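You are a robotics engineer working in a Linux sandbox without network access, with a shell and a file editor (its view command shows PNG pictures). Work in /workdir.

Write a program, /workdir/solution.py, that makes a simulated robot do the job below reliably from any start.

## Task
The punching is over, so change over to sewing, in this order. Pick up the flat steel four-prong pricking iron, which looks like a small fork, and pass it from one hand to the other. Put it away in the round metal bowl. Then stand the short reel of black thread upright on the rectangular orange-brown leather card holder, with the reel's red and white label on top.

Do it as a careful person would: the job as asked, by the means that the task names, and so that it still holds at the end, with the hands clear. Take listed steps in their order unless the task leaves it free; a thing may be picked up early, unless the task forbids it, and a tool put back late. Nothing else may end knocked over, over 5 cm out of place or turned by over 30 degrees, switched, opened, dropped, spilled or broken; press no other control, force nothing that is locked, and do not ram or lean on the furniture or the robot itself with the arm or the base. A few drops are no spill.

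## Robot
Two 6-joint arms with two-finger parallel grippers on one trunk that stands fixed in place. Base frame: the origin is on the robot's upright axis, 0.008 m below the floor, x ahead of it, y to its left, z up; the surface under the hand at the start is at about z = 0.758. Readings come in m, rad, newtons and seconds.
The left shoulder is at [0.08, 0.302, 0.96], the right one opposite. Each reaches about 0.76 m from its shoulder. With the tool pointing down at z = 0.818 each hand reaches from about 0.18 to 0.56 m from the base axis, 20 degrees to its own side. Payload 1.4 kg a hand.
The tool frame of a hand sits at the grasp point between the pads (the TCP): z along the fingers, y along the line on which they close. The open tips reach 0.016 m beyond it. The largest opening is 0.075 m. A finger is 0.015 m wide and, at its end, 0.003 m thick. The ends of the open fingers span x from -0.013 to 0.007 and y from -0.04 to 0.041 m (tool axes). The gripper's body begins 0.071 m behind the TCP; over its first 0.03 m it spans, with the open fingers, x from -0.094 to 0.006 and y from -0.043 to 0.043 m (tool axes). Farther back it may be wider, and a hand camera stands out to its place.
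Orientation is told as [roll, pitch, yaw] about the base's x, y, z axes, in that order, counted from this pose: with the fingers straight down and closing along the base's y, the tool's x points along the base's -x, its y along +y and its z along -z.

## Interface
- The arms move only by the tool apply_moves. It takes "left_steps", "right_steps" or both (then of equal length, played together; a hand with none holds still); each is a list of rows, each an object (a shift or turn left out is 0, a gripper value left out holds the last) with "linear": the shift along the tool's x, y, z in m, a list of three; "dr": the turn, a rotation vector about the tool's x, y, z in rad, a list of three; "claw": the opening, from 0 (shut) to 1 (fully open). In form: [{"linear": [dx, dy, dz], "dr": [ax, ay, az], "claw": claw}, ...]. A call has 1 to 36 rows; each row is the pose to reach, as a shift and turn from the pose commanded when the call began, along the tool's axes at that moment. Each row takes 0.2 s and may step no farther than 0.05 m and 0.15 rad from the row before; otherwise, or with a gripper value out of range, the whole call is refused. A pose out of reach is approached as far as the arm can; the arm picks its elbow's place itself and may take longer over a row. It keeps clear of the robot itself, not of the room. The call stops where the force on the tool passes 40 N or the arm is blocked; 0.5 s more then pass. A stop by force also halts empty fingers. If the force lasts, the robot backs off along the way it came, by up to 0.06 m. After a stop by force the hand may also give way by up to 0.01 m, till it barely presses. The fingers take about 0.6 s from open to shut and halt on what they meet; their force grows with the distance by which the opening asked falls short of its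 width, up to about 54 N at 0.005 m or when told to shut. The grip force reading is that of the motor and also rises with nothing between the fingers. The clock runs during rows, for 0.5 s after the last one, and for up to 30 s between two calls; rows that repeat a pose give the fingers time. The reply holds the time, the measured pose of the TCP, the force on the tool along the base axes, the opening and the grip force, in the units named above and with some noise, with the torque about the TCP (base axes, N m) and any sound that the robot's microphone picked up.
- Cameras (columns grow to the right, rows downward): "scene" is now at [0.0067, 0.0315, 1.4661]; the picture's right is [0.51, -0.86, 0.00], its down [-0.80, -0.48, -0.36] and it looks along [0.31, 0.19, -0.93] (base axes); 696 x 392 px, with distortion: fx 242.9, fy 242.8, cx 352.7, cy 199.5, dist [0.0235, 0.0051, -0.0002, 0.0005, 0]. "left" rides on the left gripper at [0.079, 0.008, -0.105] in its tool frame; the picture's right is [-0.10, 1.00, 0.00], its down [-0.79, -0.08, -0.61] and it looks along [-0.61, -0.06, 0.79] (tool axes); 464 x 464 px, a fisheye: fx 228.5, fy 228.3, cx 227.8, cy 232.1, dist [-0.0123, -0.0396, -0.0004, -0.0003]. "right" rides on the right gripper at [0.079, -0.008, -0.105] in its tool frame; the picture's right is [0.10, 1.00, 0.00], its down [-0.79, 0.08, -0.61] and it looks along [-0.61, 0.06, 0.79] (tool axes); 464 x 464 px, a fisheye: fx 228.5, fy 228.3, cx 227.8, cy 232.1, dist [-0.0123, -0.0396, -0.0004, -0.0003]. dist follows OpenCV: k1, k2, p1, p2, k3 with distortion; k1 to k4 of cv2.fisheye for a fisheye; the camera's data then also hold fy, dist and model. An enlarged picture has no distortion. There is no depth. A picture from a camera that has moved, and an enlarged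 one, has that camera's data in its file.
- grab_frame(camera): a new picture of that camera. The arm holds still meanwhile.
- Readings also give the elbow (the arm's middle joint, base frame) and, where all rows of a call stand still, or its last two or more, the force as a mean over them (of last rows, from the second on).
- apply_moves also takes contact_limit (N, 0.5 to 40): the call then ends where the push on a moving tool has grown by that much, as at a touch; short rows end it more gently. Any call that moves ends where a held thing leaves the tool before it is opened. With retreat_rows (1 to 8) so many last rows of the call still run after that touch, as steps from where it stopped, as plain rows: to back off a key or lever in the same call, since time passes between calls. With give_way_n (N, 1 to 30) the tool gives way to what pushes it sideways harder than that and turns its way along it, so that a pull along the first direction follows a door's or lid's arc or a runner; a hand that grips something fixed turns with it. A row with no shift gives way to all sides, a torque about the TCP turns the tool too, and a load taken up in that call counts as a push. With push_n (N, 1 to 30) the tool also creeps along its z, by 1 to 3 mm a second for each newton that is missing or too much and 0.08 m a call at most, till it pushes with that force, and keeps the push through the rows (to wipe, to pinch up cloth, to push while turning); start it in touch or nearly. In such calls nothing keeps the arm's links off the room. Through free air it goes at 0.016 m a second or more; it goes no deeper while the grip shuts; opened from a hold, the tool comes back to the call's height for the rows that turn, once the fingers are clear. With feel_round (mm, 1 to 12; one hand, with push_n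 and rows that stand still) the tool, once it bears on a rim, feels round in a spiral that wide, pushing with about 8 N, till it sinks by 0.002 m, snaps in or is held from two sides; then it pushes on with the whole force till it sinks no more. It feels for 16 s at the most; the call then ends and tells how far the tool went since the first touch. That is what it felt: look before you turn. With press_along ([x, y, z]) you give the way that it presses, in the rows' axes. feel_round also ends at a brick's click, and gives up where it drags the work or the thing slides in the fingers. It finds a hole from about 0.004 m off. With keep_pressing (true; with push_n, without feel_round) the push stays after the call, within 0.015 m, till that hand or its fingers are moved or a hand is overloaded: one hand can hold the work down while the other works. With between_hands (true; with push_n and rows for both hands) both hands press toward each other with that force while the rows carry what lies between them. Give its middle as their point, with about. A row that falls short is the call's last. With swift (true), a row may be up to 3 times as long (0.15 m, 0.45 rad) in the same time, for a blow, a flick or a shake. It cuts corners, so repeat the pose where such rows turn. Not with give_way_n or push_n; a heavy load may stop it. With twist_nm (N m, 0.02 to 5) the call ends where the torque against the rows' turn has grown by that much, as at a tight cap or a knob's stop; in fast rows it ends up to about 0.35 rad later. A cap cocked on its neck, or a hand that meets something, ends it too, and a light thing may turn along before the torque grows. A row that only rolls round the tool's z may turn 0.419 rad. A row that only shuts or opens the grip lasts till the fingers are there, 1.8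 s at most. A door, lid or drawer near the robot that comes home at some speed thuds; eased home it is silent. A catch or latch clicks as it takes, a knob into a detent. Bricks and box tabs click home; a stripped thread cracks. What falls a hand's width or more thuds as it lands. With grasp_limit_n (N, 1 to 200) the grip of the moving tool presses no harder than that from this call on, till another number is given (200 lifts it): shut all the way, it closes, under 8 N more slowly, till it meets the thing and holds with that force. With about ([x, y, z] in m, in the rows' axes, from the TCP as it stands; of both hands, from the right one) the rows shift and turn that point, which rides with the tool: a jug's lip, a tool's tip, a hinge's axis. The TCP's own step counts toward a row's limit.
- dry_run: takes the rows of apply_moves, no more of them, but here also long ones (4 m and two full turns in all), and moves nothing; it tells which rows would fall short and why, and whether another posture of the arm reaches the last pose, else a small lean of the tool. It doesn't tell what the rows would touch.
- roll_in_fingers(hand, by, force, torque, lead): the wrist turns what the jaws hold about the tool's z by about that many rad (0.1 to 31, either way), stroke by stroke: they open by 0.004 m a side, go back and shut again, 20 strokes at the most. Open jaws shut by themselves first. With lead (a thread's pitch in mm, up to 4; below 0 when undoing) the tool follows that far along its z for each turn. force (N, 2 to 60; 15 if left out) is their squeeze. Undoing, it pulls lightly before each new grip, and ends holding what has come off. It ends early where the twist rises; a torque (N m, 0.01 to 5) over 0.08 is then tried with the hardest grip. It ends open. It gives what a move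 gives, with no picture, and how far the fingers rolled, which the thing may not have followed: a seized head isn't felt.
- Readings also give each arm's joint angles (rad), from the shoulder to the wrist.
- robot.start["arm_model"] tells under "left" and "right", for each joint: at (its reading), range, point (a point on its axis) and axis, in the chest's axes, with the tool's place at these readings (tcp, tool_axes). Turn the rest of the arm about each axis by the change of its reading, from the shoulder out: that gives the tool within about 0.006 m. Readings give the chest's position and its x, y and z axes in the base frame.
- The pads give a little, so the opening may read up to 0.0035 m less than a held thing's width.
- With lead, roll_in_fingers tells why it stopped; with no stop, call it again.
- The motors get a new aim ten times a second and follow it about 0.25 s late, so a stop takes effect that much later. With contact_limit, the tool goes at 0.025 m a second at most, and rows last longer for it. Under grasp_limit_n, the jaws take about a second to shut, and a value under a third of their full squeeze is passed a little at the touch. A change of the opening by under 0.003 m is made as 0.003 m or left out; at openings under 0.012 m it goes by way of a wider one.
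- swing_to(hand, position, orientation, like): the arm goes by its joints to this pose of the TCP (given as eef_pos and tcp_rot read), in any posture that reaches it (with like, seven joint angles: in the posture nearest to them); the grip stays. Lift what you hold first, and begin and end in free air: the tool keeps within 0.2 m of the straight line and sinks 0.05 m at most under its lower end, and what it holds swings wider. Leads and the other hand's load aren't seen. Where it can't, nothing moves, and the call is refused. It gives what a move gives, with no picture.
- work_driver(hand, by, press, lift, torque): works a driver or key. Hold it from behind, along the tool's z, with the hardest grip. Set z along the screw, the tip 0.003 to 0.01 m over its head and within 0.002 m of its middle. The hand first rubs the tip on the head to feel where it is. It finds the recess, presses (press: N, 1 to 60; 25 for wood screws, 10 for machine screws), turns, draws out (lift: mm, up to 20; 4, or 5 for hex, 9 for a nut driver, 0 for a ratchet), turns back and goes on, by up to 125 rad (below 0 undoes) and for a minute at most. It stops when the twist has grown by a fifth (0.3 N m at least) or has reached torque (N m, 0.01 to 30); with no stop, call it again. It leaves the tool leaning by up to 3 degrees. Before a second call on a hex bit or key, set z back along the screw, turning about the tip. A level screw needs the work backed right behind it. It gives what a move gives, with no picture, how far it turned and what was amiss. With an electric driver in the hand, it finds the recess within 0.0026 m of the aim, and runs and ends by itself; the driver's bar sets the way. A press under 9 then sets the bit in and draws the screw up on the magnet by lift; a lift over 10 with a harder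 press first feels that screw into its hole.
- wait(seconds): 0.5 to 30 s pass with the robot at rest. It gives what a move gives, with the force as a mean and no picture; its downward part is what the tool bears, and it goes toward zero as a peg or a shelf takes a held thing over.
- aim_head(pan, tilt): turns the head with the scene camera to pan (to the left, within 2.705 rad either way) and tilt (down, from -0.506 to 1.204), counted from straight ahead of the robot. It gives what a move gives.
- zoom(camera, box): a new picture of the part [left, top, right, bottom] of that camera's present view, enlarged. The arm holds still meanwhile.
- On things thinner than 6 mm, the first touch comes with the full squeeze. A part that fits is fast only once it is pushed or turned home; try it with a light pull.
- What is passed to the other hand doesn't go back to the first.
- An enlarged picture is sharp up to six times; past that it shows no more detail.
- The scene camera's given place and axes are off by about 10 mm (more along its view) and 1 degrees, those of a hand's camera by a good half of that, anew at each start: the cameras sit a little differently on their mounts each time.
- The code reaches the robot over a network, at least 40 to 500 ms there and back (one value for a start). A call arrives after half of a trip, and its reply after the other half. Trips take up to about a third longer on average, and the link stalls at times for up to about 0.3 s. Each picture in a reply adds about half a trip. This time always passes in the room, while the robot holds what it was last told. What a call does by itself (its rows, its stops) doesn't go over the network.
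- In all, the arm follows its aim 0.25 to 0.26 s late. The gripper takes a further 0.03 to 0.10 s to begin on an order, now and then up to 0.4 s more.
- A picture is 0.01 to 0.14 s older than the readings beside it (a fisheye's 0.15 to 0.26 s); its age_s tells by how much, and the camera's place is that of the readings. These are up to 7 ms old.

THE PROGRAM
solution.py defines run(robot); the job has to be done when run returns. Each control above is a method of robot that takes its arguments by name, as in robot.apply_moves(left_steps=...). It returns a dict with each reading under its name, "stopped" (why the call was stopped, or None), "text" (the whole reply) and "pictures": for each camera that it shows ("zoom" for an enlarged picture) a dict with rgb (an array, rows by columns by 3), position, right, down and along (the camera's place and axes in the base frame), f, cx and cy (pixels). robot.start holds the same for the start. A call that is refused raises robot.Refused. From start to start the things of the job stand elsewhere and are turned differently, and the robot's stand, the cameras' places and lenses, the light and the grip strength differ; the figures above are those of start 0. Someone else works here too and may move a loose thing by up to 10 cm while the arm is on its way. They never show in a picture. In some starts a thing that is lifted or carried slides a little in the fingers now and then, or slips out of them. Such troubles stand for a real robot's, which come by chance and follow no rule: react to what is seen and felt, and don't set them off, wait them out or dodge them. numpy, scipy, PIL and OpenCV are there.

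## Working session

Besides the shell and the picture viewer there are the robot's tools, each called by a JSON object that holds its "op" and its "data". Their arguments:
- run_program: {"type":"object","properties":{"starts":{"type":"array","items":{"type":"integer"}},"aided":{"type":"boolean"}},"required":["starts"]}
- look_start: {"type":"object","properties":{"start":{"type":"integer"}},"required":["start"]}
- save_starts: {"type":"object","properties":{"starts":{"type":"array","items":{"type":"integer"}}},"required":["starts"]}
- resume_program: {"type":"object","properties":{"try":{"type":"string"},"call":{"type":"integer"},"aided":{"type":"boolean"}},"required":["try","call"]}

Start 0 reads:
time: 0.0
left_eef_pos: [0.3049, 0.3258, 0.9903]
left_tcp_rot: [-0.007, 0.002, -0.009]
left_force: [0.0, 0.0, -0.3]
left_wrist_torque: [-0.01, 0.02, -0.02]
left_width: 0.0749
left_finger_force: 0.1
left_joint angles: [-0.091, 0.07, 0.0, 1.714, 1.36, 1.564, -0.099]
left_elbow: [0.098, 0.3029, 1.2229]
right_eef_pos: [0.2709, -0.0328, 0.9899]
right_tcp_rot: [-0.002, -0.002, 0.003]
right_force: [-0.4, -0.2, -0.1]
right_wrist_torque: [-0.02, -0.01, 0.01]
right_width: 0.0749
right_finger_force: 0.1
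right_joint angles: [0.81, 0.382, 0.0, 1.328, 1.431, 1.573, 0.806]
right_elbow: [0.1419, -0.2141, 1.2051]
chest position: [0.0001, 0.0001, 0.9599]
chest axes: [[1.0, -0.0001, 0.0], [0.0001, 1.0, 0.0], [0.0, 0.0, 1.0]]
head pan, tilt: [0.539, 1.201]
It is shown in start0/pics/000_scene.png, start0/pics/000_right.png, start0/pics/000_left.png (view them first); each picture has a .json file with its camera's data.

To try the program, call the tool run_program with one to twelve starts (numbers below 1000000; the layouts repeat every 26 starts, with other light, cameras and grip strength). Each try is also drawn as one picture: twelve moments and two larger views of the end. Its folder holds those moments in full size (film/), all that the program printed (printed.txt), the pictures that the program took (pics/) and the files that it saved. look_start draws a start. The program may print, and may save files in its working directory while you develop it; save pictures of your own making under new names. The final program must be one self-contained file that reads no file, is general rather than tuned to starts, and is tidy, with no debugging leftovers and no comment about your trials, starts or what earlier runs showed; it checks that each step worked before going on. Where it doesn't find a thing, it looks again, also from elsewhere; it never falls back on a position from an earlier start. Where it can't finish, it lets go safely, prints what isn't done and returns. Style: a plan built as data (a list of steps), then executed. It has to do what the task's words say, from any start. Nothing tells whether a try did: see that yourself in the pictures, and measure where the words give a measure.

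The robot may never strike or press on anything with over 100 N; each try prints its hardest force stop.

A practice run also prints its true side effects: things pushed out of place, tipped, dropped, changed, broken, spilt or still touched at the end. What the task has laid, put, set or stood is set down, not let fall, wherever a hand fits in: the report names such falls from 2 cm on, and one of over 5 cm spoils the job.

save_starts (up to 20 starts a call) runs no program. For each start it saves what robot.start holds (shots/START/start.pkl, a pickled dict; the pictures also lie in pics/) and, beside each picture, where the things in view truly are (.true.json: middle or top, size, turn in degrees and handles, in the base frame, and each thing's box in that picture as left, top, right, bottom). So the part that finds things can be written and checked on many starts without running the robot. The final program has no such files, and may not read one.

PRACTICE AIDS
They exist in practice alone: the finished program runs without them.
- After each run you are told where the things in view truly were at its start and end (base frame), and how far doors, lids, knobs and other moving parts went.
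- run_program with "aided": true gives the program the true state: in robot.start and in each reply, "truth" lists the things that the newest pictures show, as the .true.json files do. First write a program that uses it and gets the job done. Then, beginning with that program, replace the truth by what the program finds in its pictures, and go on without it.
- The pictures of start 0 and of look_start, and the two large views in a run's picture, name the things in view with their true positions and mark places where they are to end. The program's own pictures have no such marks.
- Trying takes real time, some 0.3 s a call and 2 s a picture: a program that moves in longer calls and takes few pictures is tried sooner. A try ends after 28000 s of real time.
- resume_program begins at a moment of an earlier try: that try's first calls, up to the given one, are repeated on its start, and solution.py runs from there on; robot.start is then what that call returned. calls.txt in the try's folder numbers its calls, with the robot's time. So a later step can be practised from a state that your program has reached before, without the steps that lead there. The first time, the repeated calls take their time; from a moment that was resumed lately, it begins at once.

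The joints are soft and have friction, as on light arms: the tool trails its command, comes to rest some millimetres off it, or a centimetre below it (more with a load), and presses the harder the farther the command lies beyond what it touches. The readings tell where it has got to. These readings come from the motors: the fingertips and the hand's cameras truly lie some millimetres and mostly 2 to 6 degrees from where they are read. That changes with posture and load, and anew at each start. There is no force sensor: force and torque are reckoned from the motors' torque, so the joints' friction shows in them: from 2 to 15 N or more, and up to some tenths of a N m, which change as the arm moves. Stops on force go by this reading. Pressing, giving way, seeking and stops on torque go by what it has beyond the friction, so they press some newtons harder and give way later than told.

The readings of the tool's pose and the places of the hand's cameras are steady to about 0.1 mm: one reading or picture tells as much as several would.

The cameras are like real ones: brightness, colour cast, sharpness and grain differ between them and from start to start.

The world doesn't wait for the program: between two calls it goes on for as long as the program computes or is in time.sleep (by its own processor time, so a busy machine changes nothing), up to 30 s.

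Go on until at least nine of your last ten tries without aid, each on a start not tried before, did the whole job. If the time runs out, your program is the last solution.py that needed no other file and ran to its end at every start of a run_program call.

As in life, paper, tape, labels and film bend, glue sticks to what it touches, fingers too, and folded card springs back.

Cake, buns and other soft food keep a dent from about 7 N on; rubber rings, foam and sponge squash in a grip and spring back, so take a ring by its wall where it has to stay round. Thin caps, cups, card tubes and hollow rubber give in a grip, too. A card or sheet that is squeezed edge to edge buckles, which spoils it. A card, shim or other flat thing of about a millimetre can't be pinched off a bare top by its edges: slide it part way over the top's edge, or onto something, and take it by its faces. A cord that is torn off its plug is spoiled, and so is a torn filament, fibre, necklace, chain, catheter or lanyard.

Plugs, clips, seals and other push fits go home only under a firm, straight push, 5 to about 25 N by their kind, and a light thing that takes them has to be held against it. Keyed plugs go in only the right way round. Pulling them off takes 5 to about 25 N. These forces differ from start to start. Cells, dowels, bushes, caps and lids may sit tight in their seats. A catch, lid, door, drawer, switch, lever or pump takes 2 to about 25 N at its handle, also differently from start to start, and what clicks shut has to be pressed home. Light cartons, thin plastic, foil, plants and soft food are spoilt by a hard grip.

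```bash
cd /workdir; ls -laR . | head -50; cat start0/pics/*.json; nproc; free -g; python3 -c "import cv2, numpy, scipy; print(cv2.__version__, numpy.__version__, scipy.__version__)"; pip list 2>/dev/null
```

```text
.:
total 16
drwxr-xr-x  4 agent agent 4096 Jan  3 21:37 .
drwxr-xr-x 22 root  root  4096 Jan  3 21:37 ..
drwxr-xr-x  2 agent agent 4096 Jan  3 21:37 pics
drwxr-xr-x  3 agent agent 4096 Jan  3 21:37 start0

./pics:
total 8
drwxr-xr-x 2 agent agent 4096 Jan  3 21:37 .
drwxr-xr-x 4 agent agent 4096 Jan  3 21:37 ..

./start0:
total 12
drwxr-xr-x 3 agent agent 4096 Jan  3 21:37 .
drwxr-xr-x 4 agent agent 4096 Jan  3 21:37 ..
drwxr-xr-x 2 agent agent 4096 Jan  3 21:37 pics

./start0/pics:
total 984
drwxr-xr-x 2 agent agent   4096 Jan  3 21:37 .
drwxr-xr-x 3 agent agent   4096 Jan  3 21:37 ..
-rw-r--r-- 1 agent agent    278 Jan  1  1970 000_left.json
-rw-r--r-- 1 agent agent 283868 Jan  1  1970 000_left.png
-rw-r--r-- 1 agent agent    279 Jan  1  1970 000_right.json
-rw-r--r-- 1 agent agent 289558 Jan  1  1970 000_right.png
-rw-r--r-- 1 agent agent    275 Jan  1  1970 000_scene.json
-rw-r--r-- 1 agent agent 408900 Jan  1  1970 000_scene.png
{"position": [0.2263, 0.3364, 1.0951], "right": [0.1057, 0.9944, -0.0085], "down": [0.7868, -0.0784, 0.6121], "along": [0.608, -0.0714, -0.7907], "f": 228.5, "cx": 227.8, "cy": 232.1, "fy": 228.3, "dist": [-0.0123, -0.0396, -0.0004, -0.0003], "model": "fisheye", "age_s": 0.177}{"position": [0.1919, -0.0412, 1.0939], "right": [-0.1012, 0.9948, -0.0034], "down": [0.7856, 0.0819, 0.6133], "along": [0.6105, 0.0594, -0.7899], "f": 228.5, "cx": 227.8, "cy": 232.1, "fy": 228.3, "dist": [-0.0123, -0.0396, -0.0004, -0.0003], "model": "fisheye", "age_s": 0.192}{"position": [0.0067, 0.0315, 1.4661], "right": [0.5135, -0.8581, 0.0], "down":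 [-0.7998, -0.4786, -0.3624], "along": [0.3109, 0.1861, -0.932], "f": 242.9, "cx": 352.7, "cy": 199.5, "fy": 242.8, "dist": [0.0235, 0.0051, -0.0002, 0.0005, 0], "model": "radial", "age_s": 0.031}2
               total        used        free      shared  buff/cache   available
Mem:               3           0           3           0           0           3
Swap:              0           0           0
4.12.0 2.3.5 1.16.1
```

View /workdir/start0/pics/000_scene.png

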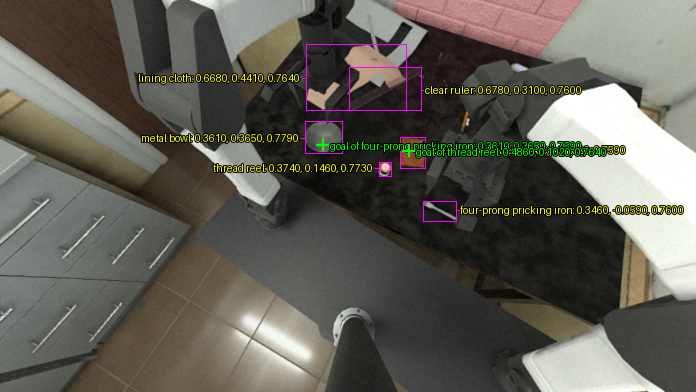

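View /workdir/start0/pics/000_right.png

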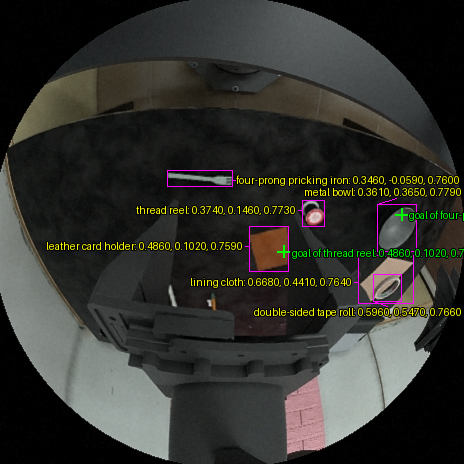

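View /workdir/start0/pics/000_left.png

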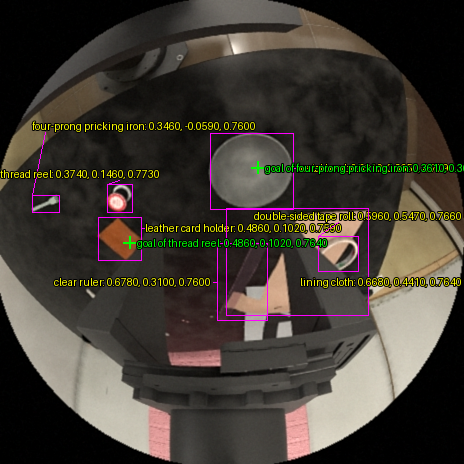

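{"op": "save_starts", "data": {"starts": [0,1,2,3,4,5,6,7,8,9,10,11,12,13,14,15,16,17,18,19]}}

```text
shots/0: start.pkl, pics/000_scene.true.json, pics/000_right.true.json, pics/000_left.true.json
shots/1: start.pkl, pics/000_scene.true.json, pics/000_right.true.json, pics/000_left.true.json
shots/2: start.pkl, pics/000_scene.true.json, pics/000_right.true.json, pics/000_left.true.json
shots/3: start.pkl, pics/000_scene.true.json, pics/000_right.true.json, pics/000_left.true.json
shots/4: start.pkl, pics/000_scene.true.json, pics/000_right.true.json, pics/000_left.true.json
shots/5: start.pkl, pics/000_scene.true.json, pics/000_right.true.json, pics/000_left.true.json
shots/6: start.pkl, pics/000_scene.true.json, pics/000_right.true.json, pics/000_left.true.json
shots/7: start.pkl, pics/000_scene.true.json, pics/000_right.true.json, pics/000_left.true.json
shots/8: start.pkl, pics/000_scene.true.json, pics/000_right.true.json, pics/000_left.true.json
shots/9: start.pkl, pics/000_scene.true.json, pics/000_right.true.json, pics/000_left.true.json
shots/10: start.pkl, pics/000_scene.true.json, pics/000_right.true.json, pics/000_left.true.json
shots/11: start.pkl, pics/000_scene.true.json, pics/000_right.true.json, pics/000_left.true.json
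shots/12: start.pkl, pics/000_scene.true.json, pics/000_right.true.json, pics/000_left.true.json
shots/13: start.pkl, pics/000_scene.true.json, pics/000_right.true.json, pics/000_left.true.json
shots/14: start.pkl, pics/000_scene.true.json, pics/000_right.true.json, pics/000_left.true.json
shots/15: start.pkl, pics/000_scene.true.json, pics/000_right.true.json, pics/000_left.true.json
shots/16: start.pkl, pics/000_scene.true.json, pics/000_right.true.json, pics/000_left.true.json
shots/17: start.pkl, pics/000_scene.true.json, pics/000_right.true.json, pics/000_left.true.json
shots/18: start.pkl, pics/000_scene.true.json, pics/000_right.true.json, pics/000_left.true.json
shots/19: start.pkl, pics/000_scene.true.json, pics/000_right.true.json, pics/000_left.true.json
```

```bash
cd /workdir; ls shots/0 shots/0/pics; cat shots/0/pics/000_scene.true.json; echo; python3 -c "
import pickle
d=pickle.load(open('shots/0/start.pkl','rb'))
for k,v in d.items():
    if k=='pictures':
        for c,p in v.items(): print(c,{a:(b if a!='rgb' else b.shape) for a,b in p.items()})
    else: print(k,':',v)
"
```

```text
shots/0:
pics
start.pkl

shots/0/pics:
000_left.json
000_left.png
000_left.true.json
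000_right.json
000_right.png
000_right.true.json
000_scene.json
000_scene.png
000_scene.true.json
{"time_s": 0.0, "things": [{"name": "four-prong pricking iron", "centre": [0.346, -0.059, 0.76], "size": [0.105, 0.014, 0.005], "yaw": -89.0, "tilt": 0, "foot_top_z": [0.758, 0.763], "box": [423, 201, 456, 221]}, {"name": "metal bowl", "top": [0.361, 0.365, 0.759], "size": [0.044, 0.044], "yaw": -109.0}, {"name": "thread reel", "centre": [0.374, 0.146, 0.773], "size": [0.034, 0.034, 0.03], "yaw": -28.0, "tilt": 0, "foot_top_z": [0.758, 0.788], "box": [379, 162, 391, 176]}, {"name": "leather card holder", "centre": [0.486, 0.102, 0.759], "size": [0.105, 0.076, 0.003], "yaw": -155.0, "tilt": 0, "foot_top_z": [0.758, 0.761], "box": [400, 137, 425, 168]}, {"name": "metal bowl", "centre": [0.361, 0.365, 0.779], "size": [0.115, 0.112, 0.041], "yaw": -109.0, "tilt": 0, "foot_top_z": [0.758, 0.799], "box": [305, 121, 342, 153]}, {"name": "double-sided tape roll", "centre": [0.596, 0.547, 0.766], "size": [0.102, 0.102, 0.015], "yaw": -84.0, "tilt": 0, "foot_top_z": [0.759, 0.774]}, {"name": "lining cloth", "centre": [0.668, 0.441, 0.764], "corners": [[0.83, 0.478, 0.764], [0.489, 0.607, 0.758], [0.475, 0.448, 0.758], [0.755, 0.267, 0.759]], "top_z": 0.779, "own_corners": [[0.489, 0.607, 0.758], [0.475, 0.448, 0.758], [0.755, 0.267, 0.759], [0.83, 0.478, 0.764]], "lies_open": 1.0, "box": [306, 44, 406, 110]}, {"name": "clear ruler", "centre": [0.678, 0.31, 0.76], "size": [0.312, 0.03, 0.002], "yaw": 156.0, "tilt": 2, "foot_top_z": [0.758, 0.762], "box": [349, 67, 421, 110]}]}
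stopped : None
text : time: 0.0
left_eef_pos: [0.3049, 0.3258, 0.9903]
left_tcp_rot: [-0.007, 0.002, -0.009]
left_force: [0.0, 0.0, -0.3]
left_wrist_torque: [-0.01, 0.02, -0.02]
left_width: 0.0749
left_finger_force: 0.1
left_joint angles: [-0.091, 0.07, 0.0, 1.714, 1.36, 1.564, -0.099]
left_elbow: [0.098, 0.3029, 1.2229]
right_eef_pos: [0.2709, -0.0328, 0.9899]
right_tcp_rot: [-0.002, -0.002, 0.003]
right_force: [-0.4, -0.2, -0.1]
right_wrist_torque: [-0.02, -0.01, 0.01]
right_width: 0.0749
right_finger_force: 0.1
right_joint angles: [0.81, 0.382, 0.0, 1.328, 1.431, 1.573, 0.806]
right_elbow: [0.1419, -0.2141, 1.2051]
chest position: [0.0001, 0.0001, 0.9599]
chest axes: [[1.0, -0.0001, 0.0], [0.0001, 1.0, 0.0], [0.0, 0.0, 1.0]]
head pan, tilt: [0.539, 1.201]
time : 0.0
left_eef_pos : [0.3049, 0.3258, 0.9903]
left_tcp_rot : [-0.007, 0.002, -0.009]
left_force : [0.0, 0.0, -0.3]
left_wrist_torque : [-0.01, 0.02, -0.02]
left_width : 0.0749
left_finger_force : 0.1
left_joint angles : [-0.091, 0.07, 0.0, 1.714, 1.36, 1.564, -0.099]
left_elbow : [0.098, 0.3029, 1.2229]
right_eef_pos : [0.2709, -0.0328, 0.9899]
right_tcp_rot : [-0.002, -0.002, 0.003]
right_force : [-0.4, -0.2, -0.1]
right_wrist_torque : [-0.02, -0.01, 0.01]
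right_width : 0.0749
right_finger_force : 0.1
right_joint angles : [0.81, 0.382, 0.0, 1.328, 1.431, 1.573, 0.806]
right_elbow : [0.1419, -0.2141, 1.2051]
chest position : [0.0001, 0.0001, 0.9599]
chest axes : [[1.0, -0.0001, 0.0], [0.0001, 1.0, 0.0], [0.0, 0.0, 1.0]]
head pan, tilt : [0.539, 1.201]
scene {'position': array([0.0067, 0.0315, 1.4661]), 'right': array([ 0.5135, -0.8581,  0.    ]), 'down': array([-0.7998, -0.4786, -0.3624]), 'along': array([ 0.3109,  0.1861, -0.932 ]), 'f': 242.9, 'cx': 352.7, 'cy': 199.5, 'fy': 242.8, 'dist': array([ 0.0235,  0.0051, -0.0002,  0.0005,  0.    ]), 'model': 'radial', 'age_s': 0.031, 'rgb': (392, 696, 3)}
right {'position': array([ 0.1919, -0.0412,  1.0939]), 'right': array([-0.1012,  0.9948, -0.0034]), 'down': array([0.7856, 0.0819, 0.6133]), 'along': array([ 0.6105,  0.0594, -0.7899]), 'f': 228.5, 'cx': 227.8, 'cy': 232.1, 'fy': 228.3, 'dist': array([-0.0123, -0.0396, -0.0004, -0.0003]), 'model': 'fisheye', 'age_s': 0.192, 'rgb': (464, 464, 3)}
left {'position': array([0.2263, 0.3364, 1.0951]), 'right': array([ 0.1057,  0.9944, -0.0085]), 'down': array([ 0.7868, -0.0784,  0.6121]), 'along': array([ 0.608 , -0.0714, -0.7907]), 'f': 228.5, 'cx': 227.8, 'cy': 232.1, 'fy': 228.3, 'dist': array([-0.0123, -0.0396, -0.0004, -0.0003]), 'model': 'fisheye', 'age_s': 0.177, 'rgb': (464, 464, 3)}
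arm_model : {'left': {'at': [-0.09128, 0.06964, 0.0, 1.71356, 1.36014, 1.56469, -0.10001], 'range': [[-2.58309, 3.01942], [-1.53589, 2.05949], [0.0, 0.0], [0.03491, 3.05433], [-1.53589, 1.53589], [0.03491, 3.10669], [-2.05949, 2.05949]], 'point': [[0.06, 0.3, -0.0409], [0.0799, 0.3018, 0.0], [0.0799, 0.3018, 0.0], [0.0982, 0.3035, 0.2634], [0.3493, 0.3265, 0.2704], [0.3885, 0.3301, 0.1963], [0.3491, 0.3263, 0.1611]], 'axis': [[0.0, 0.0, -1.0], [-0.0912, 0.9958, 0.0], [0.0, 0.0, 0.0], [-0.0912, 0.9958, 0.0], [-0.0912, 0.9958, 0.0], [0.9958, 0.0912, -0.0016], [0.0011, 0.0063, 1.0]], 'slides': [False, False, False, False, False, False, False], 'tcp': [0.305, 0.3258, 0.0301], 'tool_axes': [[-1.0, 0.0088, 0.001], [0.0088, 0.9999, -0.0063], [-0.0011, -0.0063, -1.0]]}, 'right': {'at': [0.80983, 0.3817, 0.0, 1.32907, 1.43082, 1.57272, 0.80669], 'range': [[-2.58309, 3.01942], [-1.53589, 2.05949], [0.0, 0.0], [0.03491, 3.05433], [-1.53589, 1.53589], [0.03491, 3.10669], [-2.05949, 2.05949]], 'point': [[0.06, -0.3, -0.0409], [0.0738, -0.2855, 0.0], [0.0738, -0.2855, 0.0], [0.1416, -0.2143, 0.245], [0.3147, -0.0326, 0.2703], [0.3419, -0.004, 0.1963], [0.3147, -0.0326, 0.161]], 'axis': [[0.0, 0.0, 1.0], [-0.7242, 0.6896, 0.0], [0.0, 0.0, 0.0], [-0.7242, 0.6896, 0.0], [-0.7242, 0.6896, 0.0], [-0.6896, -0.7242, -0.0001], [0.0015, -0.0013, -1.0]], 'slides': [False, False, False, False, False, False, False], 'tcp': [0.2709, -0.0329, 0.0299], 'tool_axes': [[-1.0, -0.0032, -0.0015], [-0.0032, 1.0, -0.0013], [0.0015, -0.0013, -1.0]]}}
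```

{"op": "save_starts", "data": {"starts": [20,21,22,23,24,25,26,27,28,29,30,31,32,33,34,35,36,37,38,39]}}

```text
shots/20: start.pkl, pics/000_scene.true.json, pics/000_right.true.json, pics/000_left.true.json
shots/21: start.pkl, pics/000_scene.true.json, pics/000_right.true.json, pics/000_left.true.json
shots/22: start.pkl, pics/000_scene.true.json, pics/000_right.true.json, pics/000_left.true.json
shots/23: start.pkl, pics/000_scene.true.json, pics/000_right.true.json, pics/000_left.true.json
shots/24: start.pkl, pics/000_scene.true.json, pics/000_right.true.json, pics/000_left.true.json
shots/25: start.pkl, pics/000_scene.true.json, pics/000_right.true.json, pics/000_left.true.json
shots/26: start.pkl, pics/000_scene.true.json, pics/000_right.true.json, pics/000_left.true.json
shots/27: start.pkl, pics/000_scene.true.json, pics/000_right.true.json, pics/000_left.true.json
shots/28: start.pkl, pics/000_scene.true.json, pics/000_right.true.json, pics/000_left.true.json
shots/29: start.pkl, pics/000_scene.true.json, pics/000_right.true.json, pics/000_left.true.json
shots/30: start.pkl, pics/000_scene.true.json, pics/000_right.true.json, pics/000_left.true.json
shots/31: start.pkl, pics/000_scene.true.json, pics/000_right.true.json, pics/000_left.true.json
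shots/32: start.pkl, pics/000_scene.true.json, pics/000_right.true.json, pics/000_left.true.json
shots/33: start.pkl, pics/000_scene.true.json, pics/000_right.true.json, pics/000_left.true.json
shots/34: start.pkl, pics/000_scene.true.json, pics/000_right.true.json, pics/000_left.true.json
shots/35: start.pkl, pics/000_scene.true.json, pics/000_right.true.json, pics/000_left.true.json
shots/36: start.pkl, pics/000_scene.true.json, pics/000_right.true.json, pics/000_left.true.json
shots/37: start.pkl, pics/000_scene.true.json, pics/000_right.true.json, pics/000_left.true.json
shots/38: start.pkl, pics/000_scene.true.json, pics/000_right.true.json, pics/000_left.true.json
shots/39: start.pkl, pics/000_scene.true.json, pics/000_right.true.json, pics/000_left.true.json
```

```bash
cd /workdir; mkdir -p dev; cat > dev/summ.py <<'E'
import pickle,json,glob
for s in range(40):
    d=pickle.load(open(f'shots/{s}/start.pkl','rb'))
    th={}
    for c in ['scene','left','right']:
        for t in json.load(open(f'shots/{s}/pics/000_{c}.true.json'))['things']:
            if 'centre' in t: th[t['name']]=t
    print('==',s,'L',d['left_eef_pos'],d['left_tcp_rot'],'R',d['right_eef_pos'],d['right_tcp_rot'],d['head pan, tilt'])
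    for n,t in th.items():
        print('    ',n,t['centre'],t.get('size'),t.get('yaw'),t.get('tilt'),t.get('foot_top_z'))
E
python3 dev/summ.py | head -250
```

```text
== 0 L [0.3049, 0.3258, 0.9903] [-0.007, 0.002, -0.009] R [0.2709, -0.0328, 0.9899] [-0.002, -0.002, 0.003] [0.539, 1.201]
     four-prong pricking iron [0.346, -0.059, 0.76] [0.105, 0.014, 0.005] -89.0 0 [0.758, 0.763]
     thread reel [0.374, 0.146, 0.773] [0.034, 0.034, 0.03] -28.0 0 [0.758, 0.788]
     leather card holder [0.486, 0.102, 0.759] [0.105, 0.076, 0.003] -155.0 0 [0.758, 0.761]
     metal bowl [0.361, 0.365, 0.779] [0.115, 0.112, 0.041] -109.0 0 [0.758, 0.799]
     double-sided tape roll [0.596, 0.547, 0.766] [0.102, 0.102, 0.015] -84.0 0 [0.759, 0.774]
     lining cloth [0.668, 0.441, 0.764] None None None None
     clear ruler [0.678, 0.31, 0.76] [0.312, 0.03, 0.002] 156.0 2 [0.758, 0.762]
== 1 L [0.2639, 0.0669, 0.9797] [-0.009, 0.0, -0.003] R [0.3071, -0.1282, 0.9795] [0.01, 0.0, 0.002] [-0.199, 1.121]
     four-prong pricking iron [0.319, -0.18, 0.749] [0.105, 0.014, 0.005] 154.0 0 [0.746, 0.751]
     thread reel [0.357, -0.011, 0.761] [0.034, 0.034, 0.03] -175.0 0 [0.746, 0.776]
     leather card holder [0.591, -0.065, 0.748] [0.105, 0.076, 0.003] -100.0 0 [0.746, 0.749]
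     metal bowl [0.443, 0.134, 0.767] [0.115, 0.112, 0.041] -4.0 0 [0.746, 0.788]
== 2 L [0.2498, 0.1125, 1.0319] [0.0, -0.009, -0.004] R [0.2733, -0.4446, 0.9851] [-0.009, 0.003, -0.002] [-0.14, 0.913]
     four-prong pricking iron [0.382, -0.155, 0.758] [0.105, 0.014, 0.005] -108.0 0 [0.755, 0.76]
     thread reel [0.344, 0.072, 0.77] [0.034, 0.034, 0.03] 34.0 0 [0.755, 0.785]
     leather card holder [0.431, -0.03, 0.757] [0.105, 0.076, 0.003] 153.0 0 [0.755, 0.758]
     metal bowl [0.416, 0.24, 0.776] [0.115, 0.112, 0.041] 148.0 0 [0.755, 0.797]
== 3 L [0.2682, 0.0586, 0.98] [-0.003, -0.012, -0.003] R [0.2353, -0.4906, 0.9775] [-0.012, 0.005, -0.003] [0.101, 1.056]
     four-prong pricking iron [0.38, -0.289, 0.75] [0.105, 0.014, 0.005] -154.0 0 [0.747, 0.752]
     thread reel [0.299, -0.093, 0.762] [0.034, 0.034, 0.03] -61.0 0 [0.747, 0.777]
     leather card holder [0.618, -0.049, 0.749] [0.105, 0.076, 0.003] 17.0 0 [0.747, 0.75]
     metal bowl [0.369, 0.18, 0.768] [0.115, 0.112, 0.041] -39.0 0 [0.747, 0.788]
== 4 L [0.2999, 0.1431, 0.9757] [-0.01, 0.002, -0.002] R [0.2776, -0.4404, 0.9981] [-0.014, -0.002, -0.002] [-0.044, 1.063]
     four-prong pricking iron [0.442, -0.168, 0.745] [0.105, 0.014, 0.005] 77.0 0 [0.743, 0.747]
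     thread reel [0.292, 0.127, 0.758] [0.034, 0.034, 0.03] 66.0 0 [0.743, 0.773]
     leather card holder [0.511, 0.025, 0.744] [0.105, 0.076, 0.003] 142.0 0 [0.743, 0.745]
     metal bowl [0.404, 0.186, 0.763] [0.115, 0.112, 0.041] -97.0 0 [0.743, 0.784]
== 5 L [0.2589, 0.0883, 1.002] [0.012, 0.002, 0.002] R [0.2976, -0.1513, 0.975] [0.009, 0.0, -0.002] [-0.461, 1.052]
     four-prong pricking iron [0.313, -0.257, 0.745] [0.105, 0.014, 0.005] -145.0 0 [0.743, 0.747]
     thread reel [0.29, 0.14, 0.758] [0.034, 0.034, 0.03] -43.0 0 [0.743, 0.773]
     leather card holder [0.386, -0.08, 0.744] [0.105, 0.076, 0.003] 127.0 0 [0.743, 0.745]
     metal bowl [0.458, 0.132, 0.763] [0.115, 0.112, 0.041] 49.0 0 [0.743, 0.784]
== 6 L [0.2654, 0.0679, 0.9842] [0.002, -0.009, -0.004] R [0.2425, -0.4859, 1.0141] [-0.011, 0.002, -0.003] [-0.339, 1.138]
     four-prong pricking iron [0.547, -0.276, 0.754] [0.105, 0.014, 0.005] -21.0 0 [0.752, 0.756]
     thread reel [0.276, 0.04, 0.767] [0.034, 0.034, 0.03] -117.0 0 [0.752, 0.782]
     leather card holder [0.468, -0.101, 0.753] [0.105, 0.076, 0.003] 57.0 0 [0.752, 0.754]
     metal bowl [0.408, 0.135, 0.772] [0.115, 0.112, 0.041] 129.0 0 [0.752, 0.793]
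== 7 L [0.3203, 0.0978, 0.9774] [0.007, -0.003, 0.002] R [0.3268, -0.2208, 0.9777] [0.008, -0.002, -0.002] [0.162, 0.998]
     four-prong pricking iron [0.354, -0.273, 0.747] [0.105, 0.014, 0.005] 148.0 0 [0.745, 0.75]
     thread reel [0.463, -0.018, 0.76] [0.034, 0.034, 0.03] 146.0 0 [0.745, 0.775]
     leather card holder [0.499, -0.129, 0.746] [0.105, 0.076, 0.003] -46.0 0 [0.745, 0.748]
     metal bowl [0.508, 0.079, 0.766] [0.115, 0.112, 0.041] -2.0 0 [0.745, 0.786]
== 8 L [0.2873, 0.1678, 1.0065] [-0.007, 0.005, 0.0] R [0.2976, -0.1475, 1.0063] [0.007, 0.002, 0.003] [-0.346, 0.932]
     four-prong pricking iron [0.388, -0.044, 0.756] [0.105, 0.014, 0.005] -29.0 0 [0.754, 0.758]
     thread reel [0.392, 0.037, 0.769] [0.034, 0.034, 0.03] -106.0 0 [0.754, 0.784]
     leather card holder [0.563, -0.096, 0.755] [0.105, 0.076, 0.003] -113.0 0 [0.754, 0.756]
     metal bowl [0.452, 0.173, 0.774] [0.115, 0.112, 0.041] 78.0 0 [0.754, 0.795]
== 9 L [0.2608, 0.0708, 0.9901] [0.004, 0.011, -0.005] R [0.2516, -0.4768, 0.9886] [-0.012, 0.004, -0.002] [-0.08, 1.035]
     four-prong pricking iron [0.45, -0.223, 0.76] [0.105, 0.014, 0.005] -175.0 0 [0.758, 0.762]
     thread reel [0.382, -0.042, 0.773] [0.034, 0.034, 0.03] -122.0 0 [0.758, 0.788]
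     leather card holder [0.559, -0.023, 0.759] [0.105, 0.076, 0.003] -131.0 0 [0.758, 0.76]
     metal bowl [0.485, 0.162, 0.778] [0.115, 0.112, 0.041] -123.0 0 [0.758, 0.799]
== 10 L [0.3086, 0.1246, 1.0023] [-0.009, 0.002, -0.003] R [0.2519, -0.4739, 0.9762] [-0.008, 0.005, -0.002] [-0.215, 1.052]
     four-prong pricking iron [0.487, -0.175, 0.748] [0.105, 0.014, 0.005] -168.0 0 [0.746, 0.75]
     thread reel [0.506, -0.017, 0.761] [0.034, 0.034, 0.03] 63.0 0 [0.746, 0.776]
     leather card holder [0.605, -0.058, 0.747] [0.105, 0.076, 0.003] 167.0 0 [0.746, 0.748]
     metal bowl [0.366, 0.132, 0.766] [0.115, 0.112, 0.041] -96.0 0 [0.746, 0.787]
== 11 L [0.3147, 0.1149, 0.9838] [0.007, -0.003, 0.0] R [0.2344, -0.4929, 1.0282] [-0.016, 0.004, -0.002] [0.185, 1.077]
     four-prong pricking iron [0.486, -0.203, 0.754] [0.105, 0.014, 0.005] 105.0 0 [0.751, 0.756]
     thread reel [0.379, -0.128, 0.766] [0.034, 0.034, 0.03] -102.0 0 [0.751, 0.781]
     leather card holder [0.499, -0.083, 0.753] [0.105, 0.076, 0.003] -29.0 0 [0.751, 0.754]
     metal bowl [0.456, 0.122, 0.772] [0.115, 0.112, 0.041] -125.0 0 [0.751, 0.793]
== 12 L [0.2935, 0.1617, 0.9945] [-0.002, -0.012, -0.002] R [0.3157, -0.1082, 0.9729] [-0.002, -0.003, 0.005] [-0.323, 1.148]
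     four-prong pricking iron [0.407, -0.074, 0.743] [0.105, 0.014, 0.005] -134.0 0 [0.741, 0.745]
     thread reel [0.266, 0.125, 0.756] [0.034, 0.034, 0.03] 166.0 0 [0.741, 0.771]
     leather card holder [0.604, 0.001, 0.742] [0.105, 0.076, 0.003] -94.0 0 [0.741, 0.743]
     metal bowl [0.375, 0.174, 0.761] [0.115, 0.112, 0.041] 162.0 0 [0.741, 0.782]
== 13 L [0.3088, 0.1279, 0.98] [0.002, -0.007, -0.004] R [0.2789, -0.1844, 1.0049] [-0.002, -0.004, 0.002] [-0.314, 0.955]
     four-prong pricking iron [0.332, -0.129, 0.749] [0.105, 0.014, 0.005] 73.0 0 [0.747, 0.752]
     thread reel [0.429, 0.004, 0.762] [0.034, 0.034, 0.03] 12.0 0 [0.747, 0.777]
     leather card holder [0.494, -0.2, 0.748] [0.105, 0.076, 0.003] -176.0 0 [0.747, 0.75]
     metal bowl [0.339, 0.165, 0.768] [0.115, 0.112, 0.041] 155.0 0 [0.747, 0.788]
== 14 L [0.2636, 0.074, 0.9728] [0.0, -0.007, -0.004] R [0.2909, -0.163, 1.0074] [-0.012, 0.007, 0.002] [0.028, 0.932]
     four-prong pricking iron [0.452, -0.146, 0.742] [0.105, 0.014, 0.005] 21.0 0 [0.74, 0.745]
     thread reel [0.372, -0.061, 0.755] [0.034, 0.034, 0.03] 42.0 0 [0.74, 0.77]
     leather card holder [0.652, 0.03, 0.741] [0.105, 0.076, 0.003] 159.0 0 [0.74, 0.743]
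     metal bowl [0.509, 0.039, 0.761] [0.115, 0.112, 0.041] 121.0 0 [0.74, 0.781]
== 15 L [0.2702, 0.0419, 0.9864] [0.0, -0.007, -0.005] R [0.3218, -0.2716, 1.0198] [-0.004, -0.005, 0.0] [-0.435, 0.983]
     four-prong pricking iron [0.414, -0.176, 0.755] [0.105, 0.014, 0.005] 5.0 0 [0.753, 0.758]
     thread reel [0.566, -0.109, 0.768] [0.034, 0.034, 0.03] 42.0 0 [0.753, 0.783]
     leather card holder [0.588, -0.23, 0.754] [0.105, 0.076, 0.003] 8.0 0 [0.753, 0.756]
     metal bowl [0.511, 0.037, 0.774] [0.115, 0.112, 0.041] -131.0 0 [0.753, 0.794]
== 16 L [0.3176, 0.1025, 0.9774] [-0.009, -0.005, -0.003] R [0.3006, -0.1434, 0.9767] [0.009, -0.002, 0.004] [0.075, 0.955]
     four-prong pricking iron [0.398, -0.237, 0.746] [0.105, 0.014, 0.005] -54.0 0 [0.744, 0.749]
     thread reel [0.383, -0.042, 0.759] [0.034, 0.034, 0.03] 138.0 0 [0.744, 0.774]
     leather card holder [0.548, -0.012, 0.745] [0.105, 0.076, 0.003] 39.0 0 [0.744, 0.747]
     metal bowl [0.443, 0.23, 0.765] [0.115, 0.112, 0.041] -26.0 0 [0.744, 0.785]
== 17 L [0.3101, 0.1139, 0.9765] [0.002, 0.012, -0.007] R [0.3138, -0.1101, 0.9759] [0.005, 0.002, 0.002] [-0.072, 1.016]
     four-prong pricking iron [0.408, -0.188, 0.746] [0.105, 0.014, 0.005] -47.0 0 [0.743, 0.748]
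     thread reel [0.522, 0.106, 0.758] [0.034, 0.034, 0.03] -173.0 0 [0.743, 0.773]
     leather card holder [0.569, -0.021, 0.745] [0.105, 0.076, 0.003] 167.0 0 [0.743, 0.746]
     metal bowl [0.419, 0.157, 0.764] [0.115, 0.112, 0.041] -176.0 0 [0.743, 0.784]
== 18 L [0.3025, 0.1395, 0.9829] [-0.007, -0.002, 0.0] R [0.3087, -0.1242, 0.9829] [0.007, 0.0, 0.002] [0.346, 1.023]
     four-prong pricking iron [0.301, -0.049, 0.752] [0.105, 0.014, 0.005] 95.0 0 [0.75, 0.755]
     thread reel [0.467, 0.063, 0.765] [0.034, 0.034, 0.03] 63.0 0 [0.75, 0.78]
     leather card holder [0.545, -0.077, 0.751] [0.105, 0.076, 0.003] -75.0 0 [0.75, 0.753]
     metal bowl [0.46, 0.252, 0.771] [0.115, 0.112, 0.041] -3.0 0 [0.75, 0.791]
== 19 L [0.2562, 0.0911, 1.0274] [-0.005, 0.003, -0.005] R [0.2528, -0.476, 0.9792] [-0.012, 0.002, 0.0] [-0.283, 0.944]
     four-prong pricking iron [0.535, -0.286, 0.751] [0.105, 0.014, 0.005] -140.0 0 [0.748, 0.753]
     thread reel [0.354, 0.046, 0.763] [0.034, 0.034, 0.03] 107.0 0 [0.748, 0.778]
     leather card holder [0.62, -0.067, 0.75] [0.105, 0.076, 0.003] -112.0 0 [0.748, 0.751]
     metal bowl [0.506, 0.181, 0.769] [0.115, 0.112, 0.041] -27.0 0 [0.748, 0.789]
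== 20 L [0.2605, 0.0807, 0.9893] [0.012, 0.003, -0.004] R [0.2463, -0.471, 1.032] [-0.011, 0.0, -0.004] [0.401, 1.101]
     four-prong pricking iron [0.532, -0.171, 0.76] [0.105, 0.014, 0.005] -72.0 0 [0.758, 0.762]
     thread reel [0.358, -0.126, 0.773] [0.034, 0.034, 0.03] 21.0 0 [0.758, 0.788]
     leather card holder [0.578, -0.056, 0.759] [0.105, 0.076, 0.003] 31.0 0 [0.758, 0.76]
     metal bowl [0.376, 0.228, 0.778] [0.115, 0.112, 0.041] -139.0 0 [0.758, 0.799]
== 21 L [0.3143, 0.1079, 0.992] [-0.007, 0.0, -0.003] R [0.2662, -0.4611, 0.9893] [-0.01, 0.0, -0.002] [-0.368, 1.089]
     four-prong pricking iron [0.463, -0.267, 0.761] [0.105, 0.014, 0.005] -107.0 0 [0.759, 0.763]
     thread reel [0.39, 0.1, 0.774] [0.034, 0.034, 0.03] 72.0 0 [0.759, 0.789]
     leather card holder [0.468, -0.02, 0.76] [0.105, 0.076, 0.003] -157.0 0 [0.759, 0.761]
     metal bowl [0.387, 0.213, 0.779] [0.115, 0.112, 0.041] -117.0 0 [0.759, 0.8]
== 22 L [0.2675, 0.0489, 1.0091] [0.014, 0.004, -0.004] R [0.3096, -0.243, 0.9771] [0.007, 0.004, -0.002] [-0.134, 0.934]
     four-prong pricking iron [0.429, -0.237, 0.747] [0.105, 0.014, 0.005] -160.0 0 [0.745, 0.749]
     thread reel [0.419, -0.127, 0.76] [0.034, 0.034, 0.03] -48.0 0 [0.745, 0.775]
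     leather card holder [0.654, -0.093, 0.746] [0.105, 0.076, 0.003] -41.0 0 [0.745, 0.747]
     metal bowl [0.446, 0.106, 0.765] [0.115, 0.112, 0.041] 97.0 0 [0.745, 0.786]
== 23 L [0.2694, 0.0468, 0.9894] [0.0, -0.009, -0.005] R [0.3422, -0.2422, 0.9889] [0.005, 0.009, -0.002] [0.255, 1.103]
     four-prong pricking iron [0.396, -0.15, 0.759] [0.105, 0.014, 0.005] 133.0 0 [0.756, 0.761]
     thread reel [0.485, -0.082, 0.771] [0.034, 0.034, 0.03] 107.0 0 [0.756, 0.786]
     leather card holder [0.604, -0.14, 0.758] [0.105, 0.076, 0.003] 115.0 0 [0.756, 0.759]
     metal bowl [0.395, 0.076, 0.777] [0.115, 0.112, 0.041] -20.0 0 [0.756, 0.798]
== 24 L [0.3191, 0.099, 0.9761] [0.002, -0.007, -0.004] R [0.2881, -0.1678, 1.0289] [0.005, 0.004, -0.002] [0.04, 1.15]
     four-prong pricking iron [0.252, -0.225, 0.745] [0.105, 0.014, 0.005] -98.0 0 [0.743, 0.748]
     thread reel [0.273, -0.061, 0.758] [0.034, 0.034, 0.03] 84.0 0 [0.743, 0.773]
     leather card holder [0.443, -0.058, 0.744] [0.105, 0.076, 0.003] 77.0 0 [0.743, 0.746]
     metal bowl [0.437, 0.085, 0.764] [0.115, 0.112, 0.041] -95.0 0 [0.743, 0.784]
== 25 L [0.2644, 0.0642, 0.9809] [-0.01, 0.002, -0.004] R [0.3181, -0.2311, 0.98] [0.003, 0.007, -0.002] [-0.152, 1.201]
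     four-prong pricking iron [0.297, -0.262, 0.75] [0.105, 0.014, 0.005] -157.0 0 [0.748, 0.752]
     thread reel [0.333, -0.092, 0.763] [0.034, 0.034, 0.03] -96.0 0 [0.748, 0.778]
     leather card holder [0.494, -0.058, 0.749] [0.105, 0.076, 0.003] 67.0 0 [0.748, 0.751]
     metal bowl [0.406, 0.137, 0.768] [0.115, 0.112, 0.041] -50.0 0 [0.748, 0.789]
== 26 L [0.2623, 0.2935, 0.9903] [-0.005, 0.002, 0.0] R [0.3048, -0.3867, 0.9884] [-0.01, 0.005, -0.005] [0.511, 1.138]
     four-prong pricking iron [0.346, -0.059, 0.761] [0.105, 0.014, 0.005] -89.0 0 [0.759, 0.763]
     thread reel [0.374, 0.146, 0.774] [0.034, 0.034, 0.03] -28.0 0 [0.759, 0.789]
     leather card holder [0.486, 0.102, 0.76] [0.105, 0.076, 0.003] -155.0 0 [0.759, 0.761]
     metal bowl [0.361, 0.365, 0.779] [0.115, 0.112, 0.041] -109.0 0 [0.759, 0.8]
== 27 L [0.2602, 0.0849, 0.9923] [-0.001, -0.007, -0.004] R [0.2863, -0.1736, 1.0139] [-0.002, -0.005, 0.002] [0.035, 1.007]
     four-prong pricking iron [0.319, -0.18, 0.762] [0.105, 0.014, 0.005] 154.0 0 [0.76, 0.764]
     thread reel [0.357, -0.011, 0.775] [0.034, 0.034, 0.03] -175.0 0 [0.76, 0.79]
     leather card holder [0.591, -0.065, 0.761] [0.105, 0.076, 0.003] -100.0 0 [0.76, 0.762]
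     metal bowl [0.443, 0.134, 0.78] [0.115, 0.112, 0.041] -4.0 0 [0.76, 0.801]
== 28 L [0.3048, 0.1342, 0.975] [-0.009, -0.002, -0.005] R [0.2742, -0.4449, 0.9713] [-0.01, 0.0, -0.002] [-0.035, 1.061]
     four-prong pricking iron [0.382, -0.155, 0.744] [0.105, 0.014, 0.005] -108.0 0 [0.742, 0.747]
     thread reel [0.344, 0.072, 0.757] [0.034, 0.034, 0.03] 34.0 0 [0.742, 0.772]
     leather card holder [0.431, -0.03, 0.743] [0.105, 0.076, 0.003] 153.0 0 [0.742, 0.745]
     metal bowl [0.416, 0.24, 0.763] [0.115, 0.112, 0.041] 148.0 0 [0.742, 0.783]
== 29 L [0.2575, 0.0862, 1.0016] [-0.012, 0.0, -0.003] R [0.2355, -0.4908, 0.973] [-0.014, 0.003, -0.003] [0.042, 1.058]
     four-prong pricking iron [0.38, -0.289, 0.745] [0.105, 0.014, 0.005] -154.0 0 [0.742, 0.747]
     thread reel [0.299, -0.093, 0.757] [0.034, 0.034, 0.03] -61.0 0 [0.742, 0.772]
     leather card holder [0.618, -0.049, 0.744] [0.105, 0.076, 0.003] 17.0 0 [0.742, 0.745]
     metal bowl [0.369, 0.18, 0.763] [0.115, 0.112, 0.041] -39.0 0 [0.742, 0.784]
== 30 L [0.299, 0.1449, 0.9788] [-0.01, 0.0, -0.002] R [0.3137, -0.1101, 0.9787] [0.009, 0.002, 0.002] [-0.147, 1.018]
     four-prong pricking iron [0.442, -0.168, 0.748] [0.105, 0.014, 0.005] 77.0 0 [0.746, 0.75]
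     thread reel [0.292, 0.127, 0.761] [0.034, 0.034, 0.03] 66.0 0 [0.746, 0.776]
     leather card holder [0.511, 0.025, 0.747] [0.105, 0.076, 0.003] 142.0 0 [0.746, 0.749]
     metal bowl [0.404, 0.186, 0.766] [0.115, 0.112, 0.041] -97.0 0 [0.746, 0.787]
== 31 L [0.3088, 0.1299, 0.9778] [0.007, -0.002, 0.002] R [0.3411, -0.1978, 0.9786] [0.009, -0.002, -0.002] [-0.084, 1.063]
     four-prong pricking iron [0.313, -0.257, 0.748] [0.105, 0.014, 0.005] -145.0 0 [0.746, 0.75]
     thread reel [0.29, 0.14, 0.761] [0.034, 0.034, 0.03] -43.0 0 [0.746, 0.776]
     leather card holder [0.386, -0.08, 0.747] [0.105, 0.076, 0.003] 127.0 0 [0.746, 0.748]
     metal bowl [0.458, 0.131, 0.766] [0.115, 0.112, 0.041] 49.0 0 [0.746, 0.787]
     mallet [0.699, -0.202, 0.752] [0.145, 0.051, 0.017] 179.0 2 [0.742, 0.763]
== 32 L [0.2614, 0.0754, 1.0139] [-0.008, 0.002, -0.003] R [0.2439, -0.4893, 0.9963] [-0.009, 0.002, -0.004] [-0.129, 1.115]
     four-prong pricking iron [0.547, -0.276, 0.745] [0.105, 0.014, 0.005] -21.0 0 [0.743, 0.748]
     thread reel [0.276, 0.04, 0.758] [0.034, 0.034, 0.03] -117.0 0 [0.743, 0.773]
     leather card holder [0.468, -0.101, 0.744] [0.105, 0.076, 0.003] 57.0 0 [0.743, 0.746]
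     metal bowl [0.408, 0.135, 0.764] [0.115, 0.112, 0.041] 129.0 0 [0.743, 0.784]
== 33 L [0.2657, 0.0572, 0.9874] [-0.009, 0.003, -0.003] R [0.3334, -0.2105, 0.9868] [0.008, -0.002, -0.002] [-0.565, 1.059]
     four-prong pricking iron [0.354, -0.273, 0.757] [0.105, 0.014, 0.005] 148.0 0 [0.754, 0.759]
     thread reel [0.463, -0.018, 0.769] [0.034, 0.034, 0.03] 146.0 0 [0.754, 0.784]
     leather card holder [0.499, -0.129, 0.756] [0.105, 0.076, 0.003] -46.0 0 [0.754, 0.757]
     metal bowl [0.508, 0.079, 0.775] [0.115, 0.112, 0.041] -2.0 0 [0.754, 0.796]
== 34 L [0.2862, 0.1734, 0.9872] [0.007, -0.002, 0.0] R [0.3064, -0.1328, 0.9875] [-0.002, -0.005, 0.003] [0.133, 1.061]
     four-prong pricking iron [0.388, -0.044, 0.757] [0.105, 0.014, 0.005] -29.0 0 [0.755, 0.759]
     thread reel [0.392, 0.037, 0.77] [0.034, 0.034, 0.03] -106.0 0 [0.755, 0.785]
     leather card holder [0.563, -0.096, 0.756] [0.105, 0.076, 0.003] -113.0 0 [0.755, 0.758]
     metal bowl [0.452, 0.173, 0.775] [0.115, 0.112, 0.041] 78.0 0 [0.755, 0.796]
== 35 L [0.2585, 0.081, 0.9904] [0.003, 0.012, -0.005] R [0.2515, -0.4769, 0.9892] [-0.012, 0.004, -0.002] [-0.386, 1.038]
     four-prong pricking iron [0.45, -0.223, 0.761] [0.105, 0.014, 0.005] -175.0 0 [0.758, 0.763]
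     thread reel [0.382, -0.042, 0.773] [0.034, 0.034, 0.03] -122.0 0 [0.758, 0.788]
     leather card holder [0.559, -0.023, 0.76] [0.105, 0.076, 0.003] -131.0 0 [0.758, 0.761]
     metal bowl [0.485, 0.162, 0.779] [0.115, 0.112, 0.041] -123.0 0 [0.758, 0.799]
== 36 L [0.3038, 0.1373, 0.9851] [-0.009, 0.002, 0.0] R [0.3364, -0.2061, 0.985] [0.009, -0.002, -0.002] [-0.113, 0.942]
     four-prong pricking iron [0.487, -0.175, 0.755] [0.105, 0.014, 0.005] -168.0 0 [0.752, 0.757]
     thread reel [0.506, -0.017, 0.767] [0.034, 0.034, 0.03] 63.0 0 [0.752, 0.782]
     leather card holder [0.605, -0.058, 0.754] [0.105, 0.076, 0.003] 167.0 0 [0.752, 0.755]
     metal bowl [0.366, 0.132, 0.773] [0.115, 0.112, 0.041] -96.0 0 [0.752, 0.794]
== 37 L [0.3142, 0.1087, 0.9869] [-0.005, 0.004, -0.006] R [0.3248, -0.2238, 1.0136] [0.007, -0.002, -0.004] [0.059, 1.038]
     four-prong pricking iron [0.486, -0.203, 0.756] [0.105, 0.014, 0.005] 105.0 0 [0.754, 0.759]
     thread reel [0.379, -0.128, 0.769] [0.034, 0.034, 0.03] -102.0 0 [0.754, 0.784]
     leather card holder [0.499, -0.083, 0.755] [0.105, 0.076, 0.003] -29.0 0 [0.754, 0.757]
     metal bowl [0.456, 0.122, 0.775] [0.115, 0.112, 0.041] -125.0 0 [0.754, 0.795]
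== 38 L [0.3282, 0.2214, 0.9817] [0.002, -0.011, -0.002] R [0.2828, -0.4339, 0.9783] [-0.014, -0.002, -0.003] [0.124, 1.136]
     four-prong pricking iron [0.407, -0.074, 0.751] [0.105, 0.014, 0.005] -134.0 0 [0.749, 0.754]
     thread reel [0.266, 0.124, 0.764] [0.034, 0.034, 0.03] 166.0 0 [0.749, 0.779]
     leather card holder [0.604, 0.001, 0.751] [0.105, 0.076, 0.003] -94.0 0 [0.749, 0.752]
     metal bowl [0.376, 0.174, 0.77] [0.115, 0.112, 0.041] 162.0 0 [0.749, 0.79]
== 39 L [0.2553, 0.094, 1.0212] [-0.005, 0.003, -0.002] R [0.3379, -0.205, 0.9754] [-0.002, -0.003, 0.0] [-0.012, 0.963]
     four-prong pricking iron [0.332, -0.129, 0.745] [0.105, 0.014, 0.005] 73.0 0 [0.743, 0.748]
     thread reel [0.429, 0.004, 0.758] [0.034, 0.034, 0.03] 12.0 0 [0.743, 0.773]
     leather card holder [0.494, -0.199, 0.744] [0.105, 0.076, 0.003] -176.0 0 [0.743, 0.746]
     metal bowl [0.339, 0.165, 0.764] [0.115, 0.112, 0.041] 155.0 0 [0.743, 0.784]
```

```bash
cd /workdir; cat > dev/mont.py <<'E'
import pickle,sys,numpy as np,cv2
def mont(starts,out):
    rows=[]
    for s in starts:
        d=pickle.load(open(f'shots/{s}/start.pkl','rb'))
        p=d['pictures']
        sc=np.zeros((464,696,3),np.uint8); sc[:392]=p['scene']['rgb']
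        cv2.putText(sc,str(s),(10,440),0,1,(255,255,0),2)
        rows.append(np.hstack([sc,p['left']['rgb'],p['right']['rgb']]))
    cv2.imwrite(out,np.vstack(rows)[:,:,::-1])
mont([0,1,2],'dev/m0.png');mont([3,4,5],'dev/m1.png');mont([6,7,8],'dev/m2.png')
ims=[]
for s in range(9,27):
    d=pickle.load(open(f'shots/{s}/start.pkl','rb'))
    im=d['pictures']['scene']['rgb'].copy(); cv2.putText(im,str(s),(10,380),0,1,(255,255,0),2); ims.append(im)
for k in range(2):
    cv2.imwrite(f'dev/s{k}.png',np.vstack([np.hstack(ims[9*k+3*i:9*k+3*i+3]) for i in range(3)])[:,:,::-1])
E
python3 dev/mont.py
```

```text
(no output)
```

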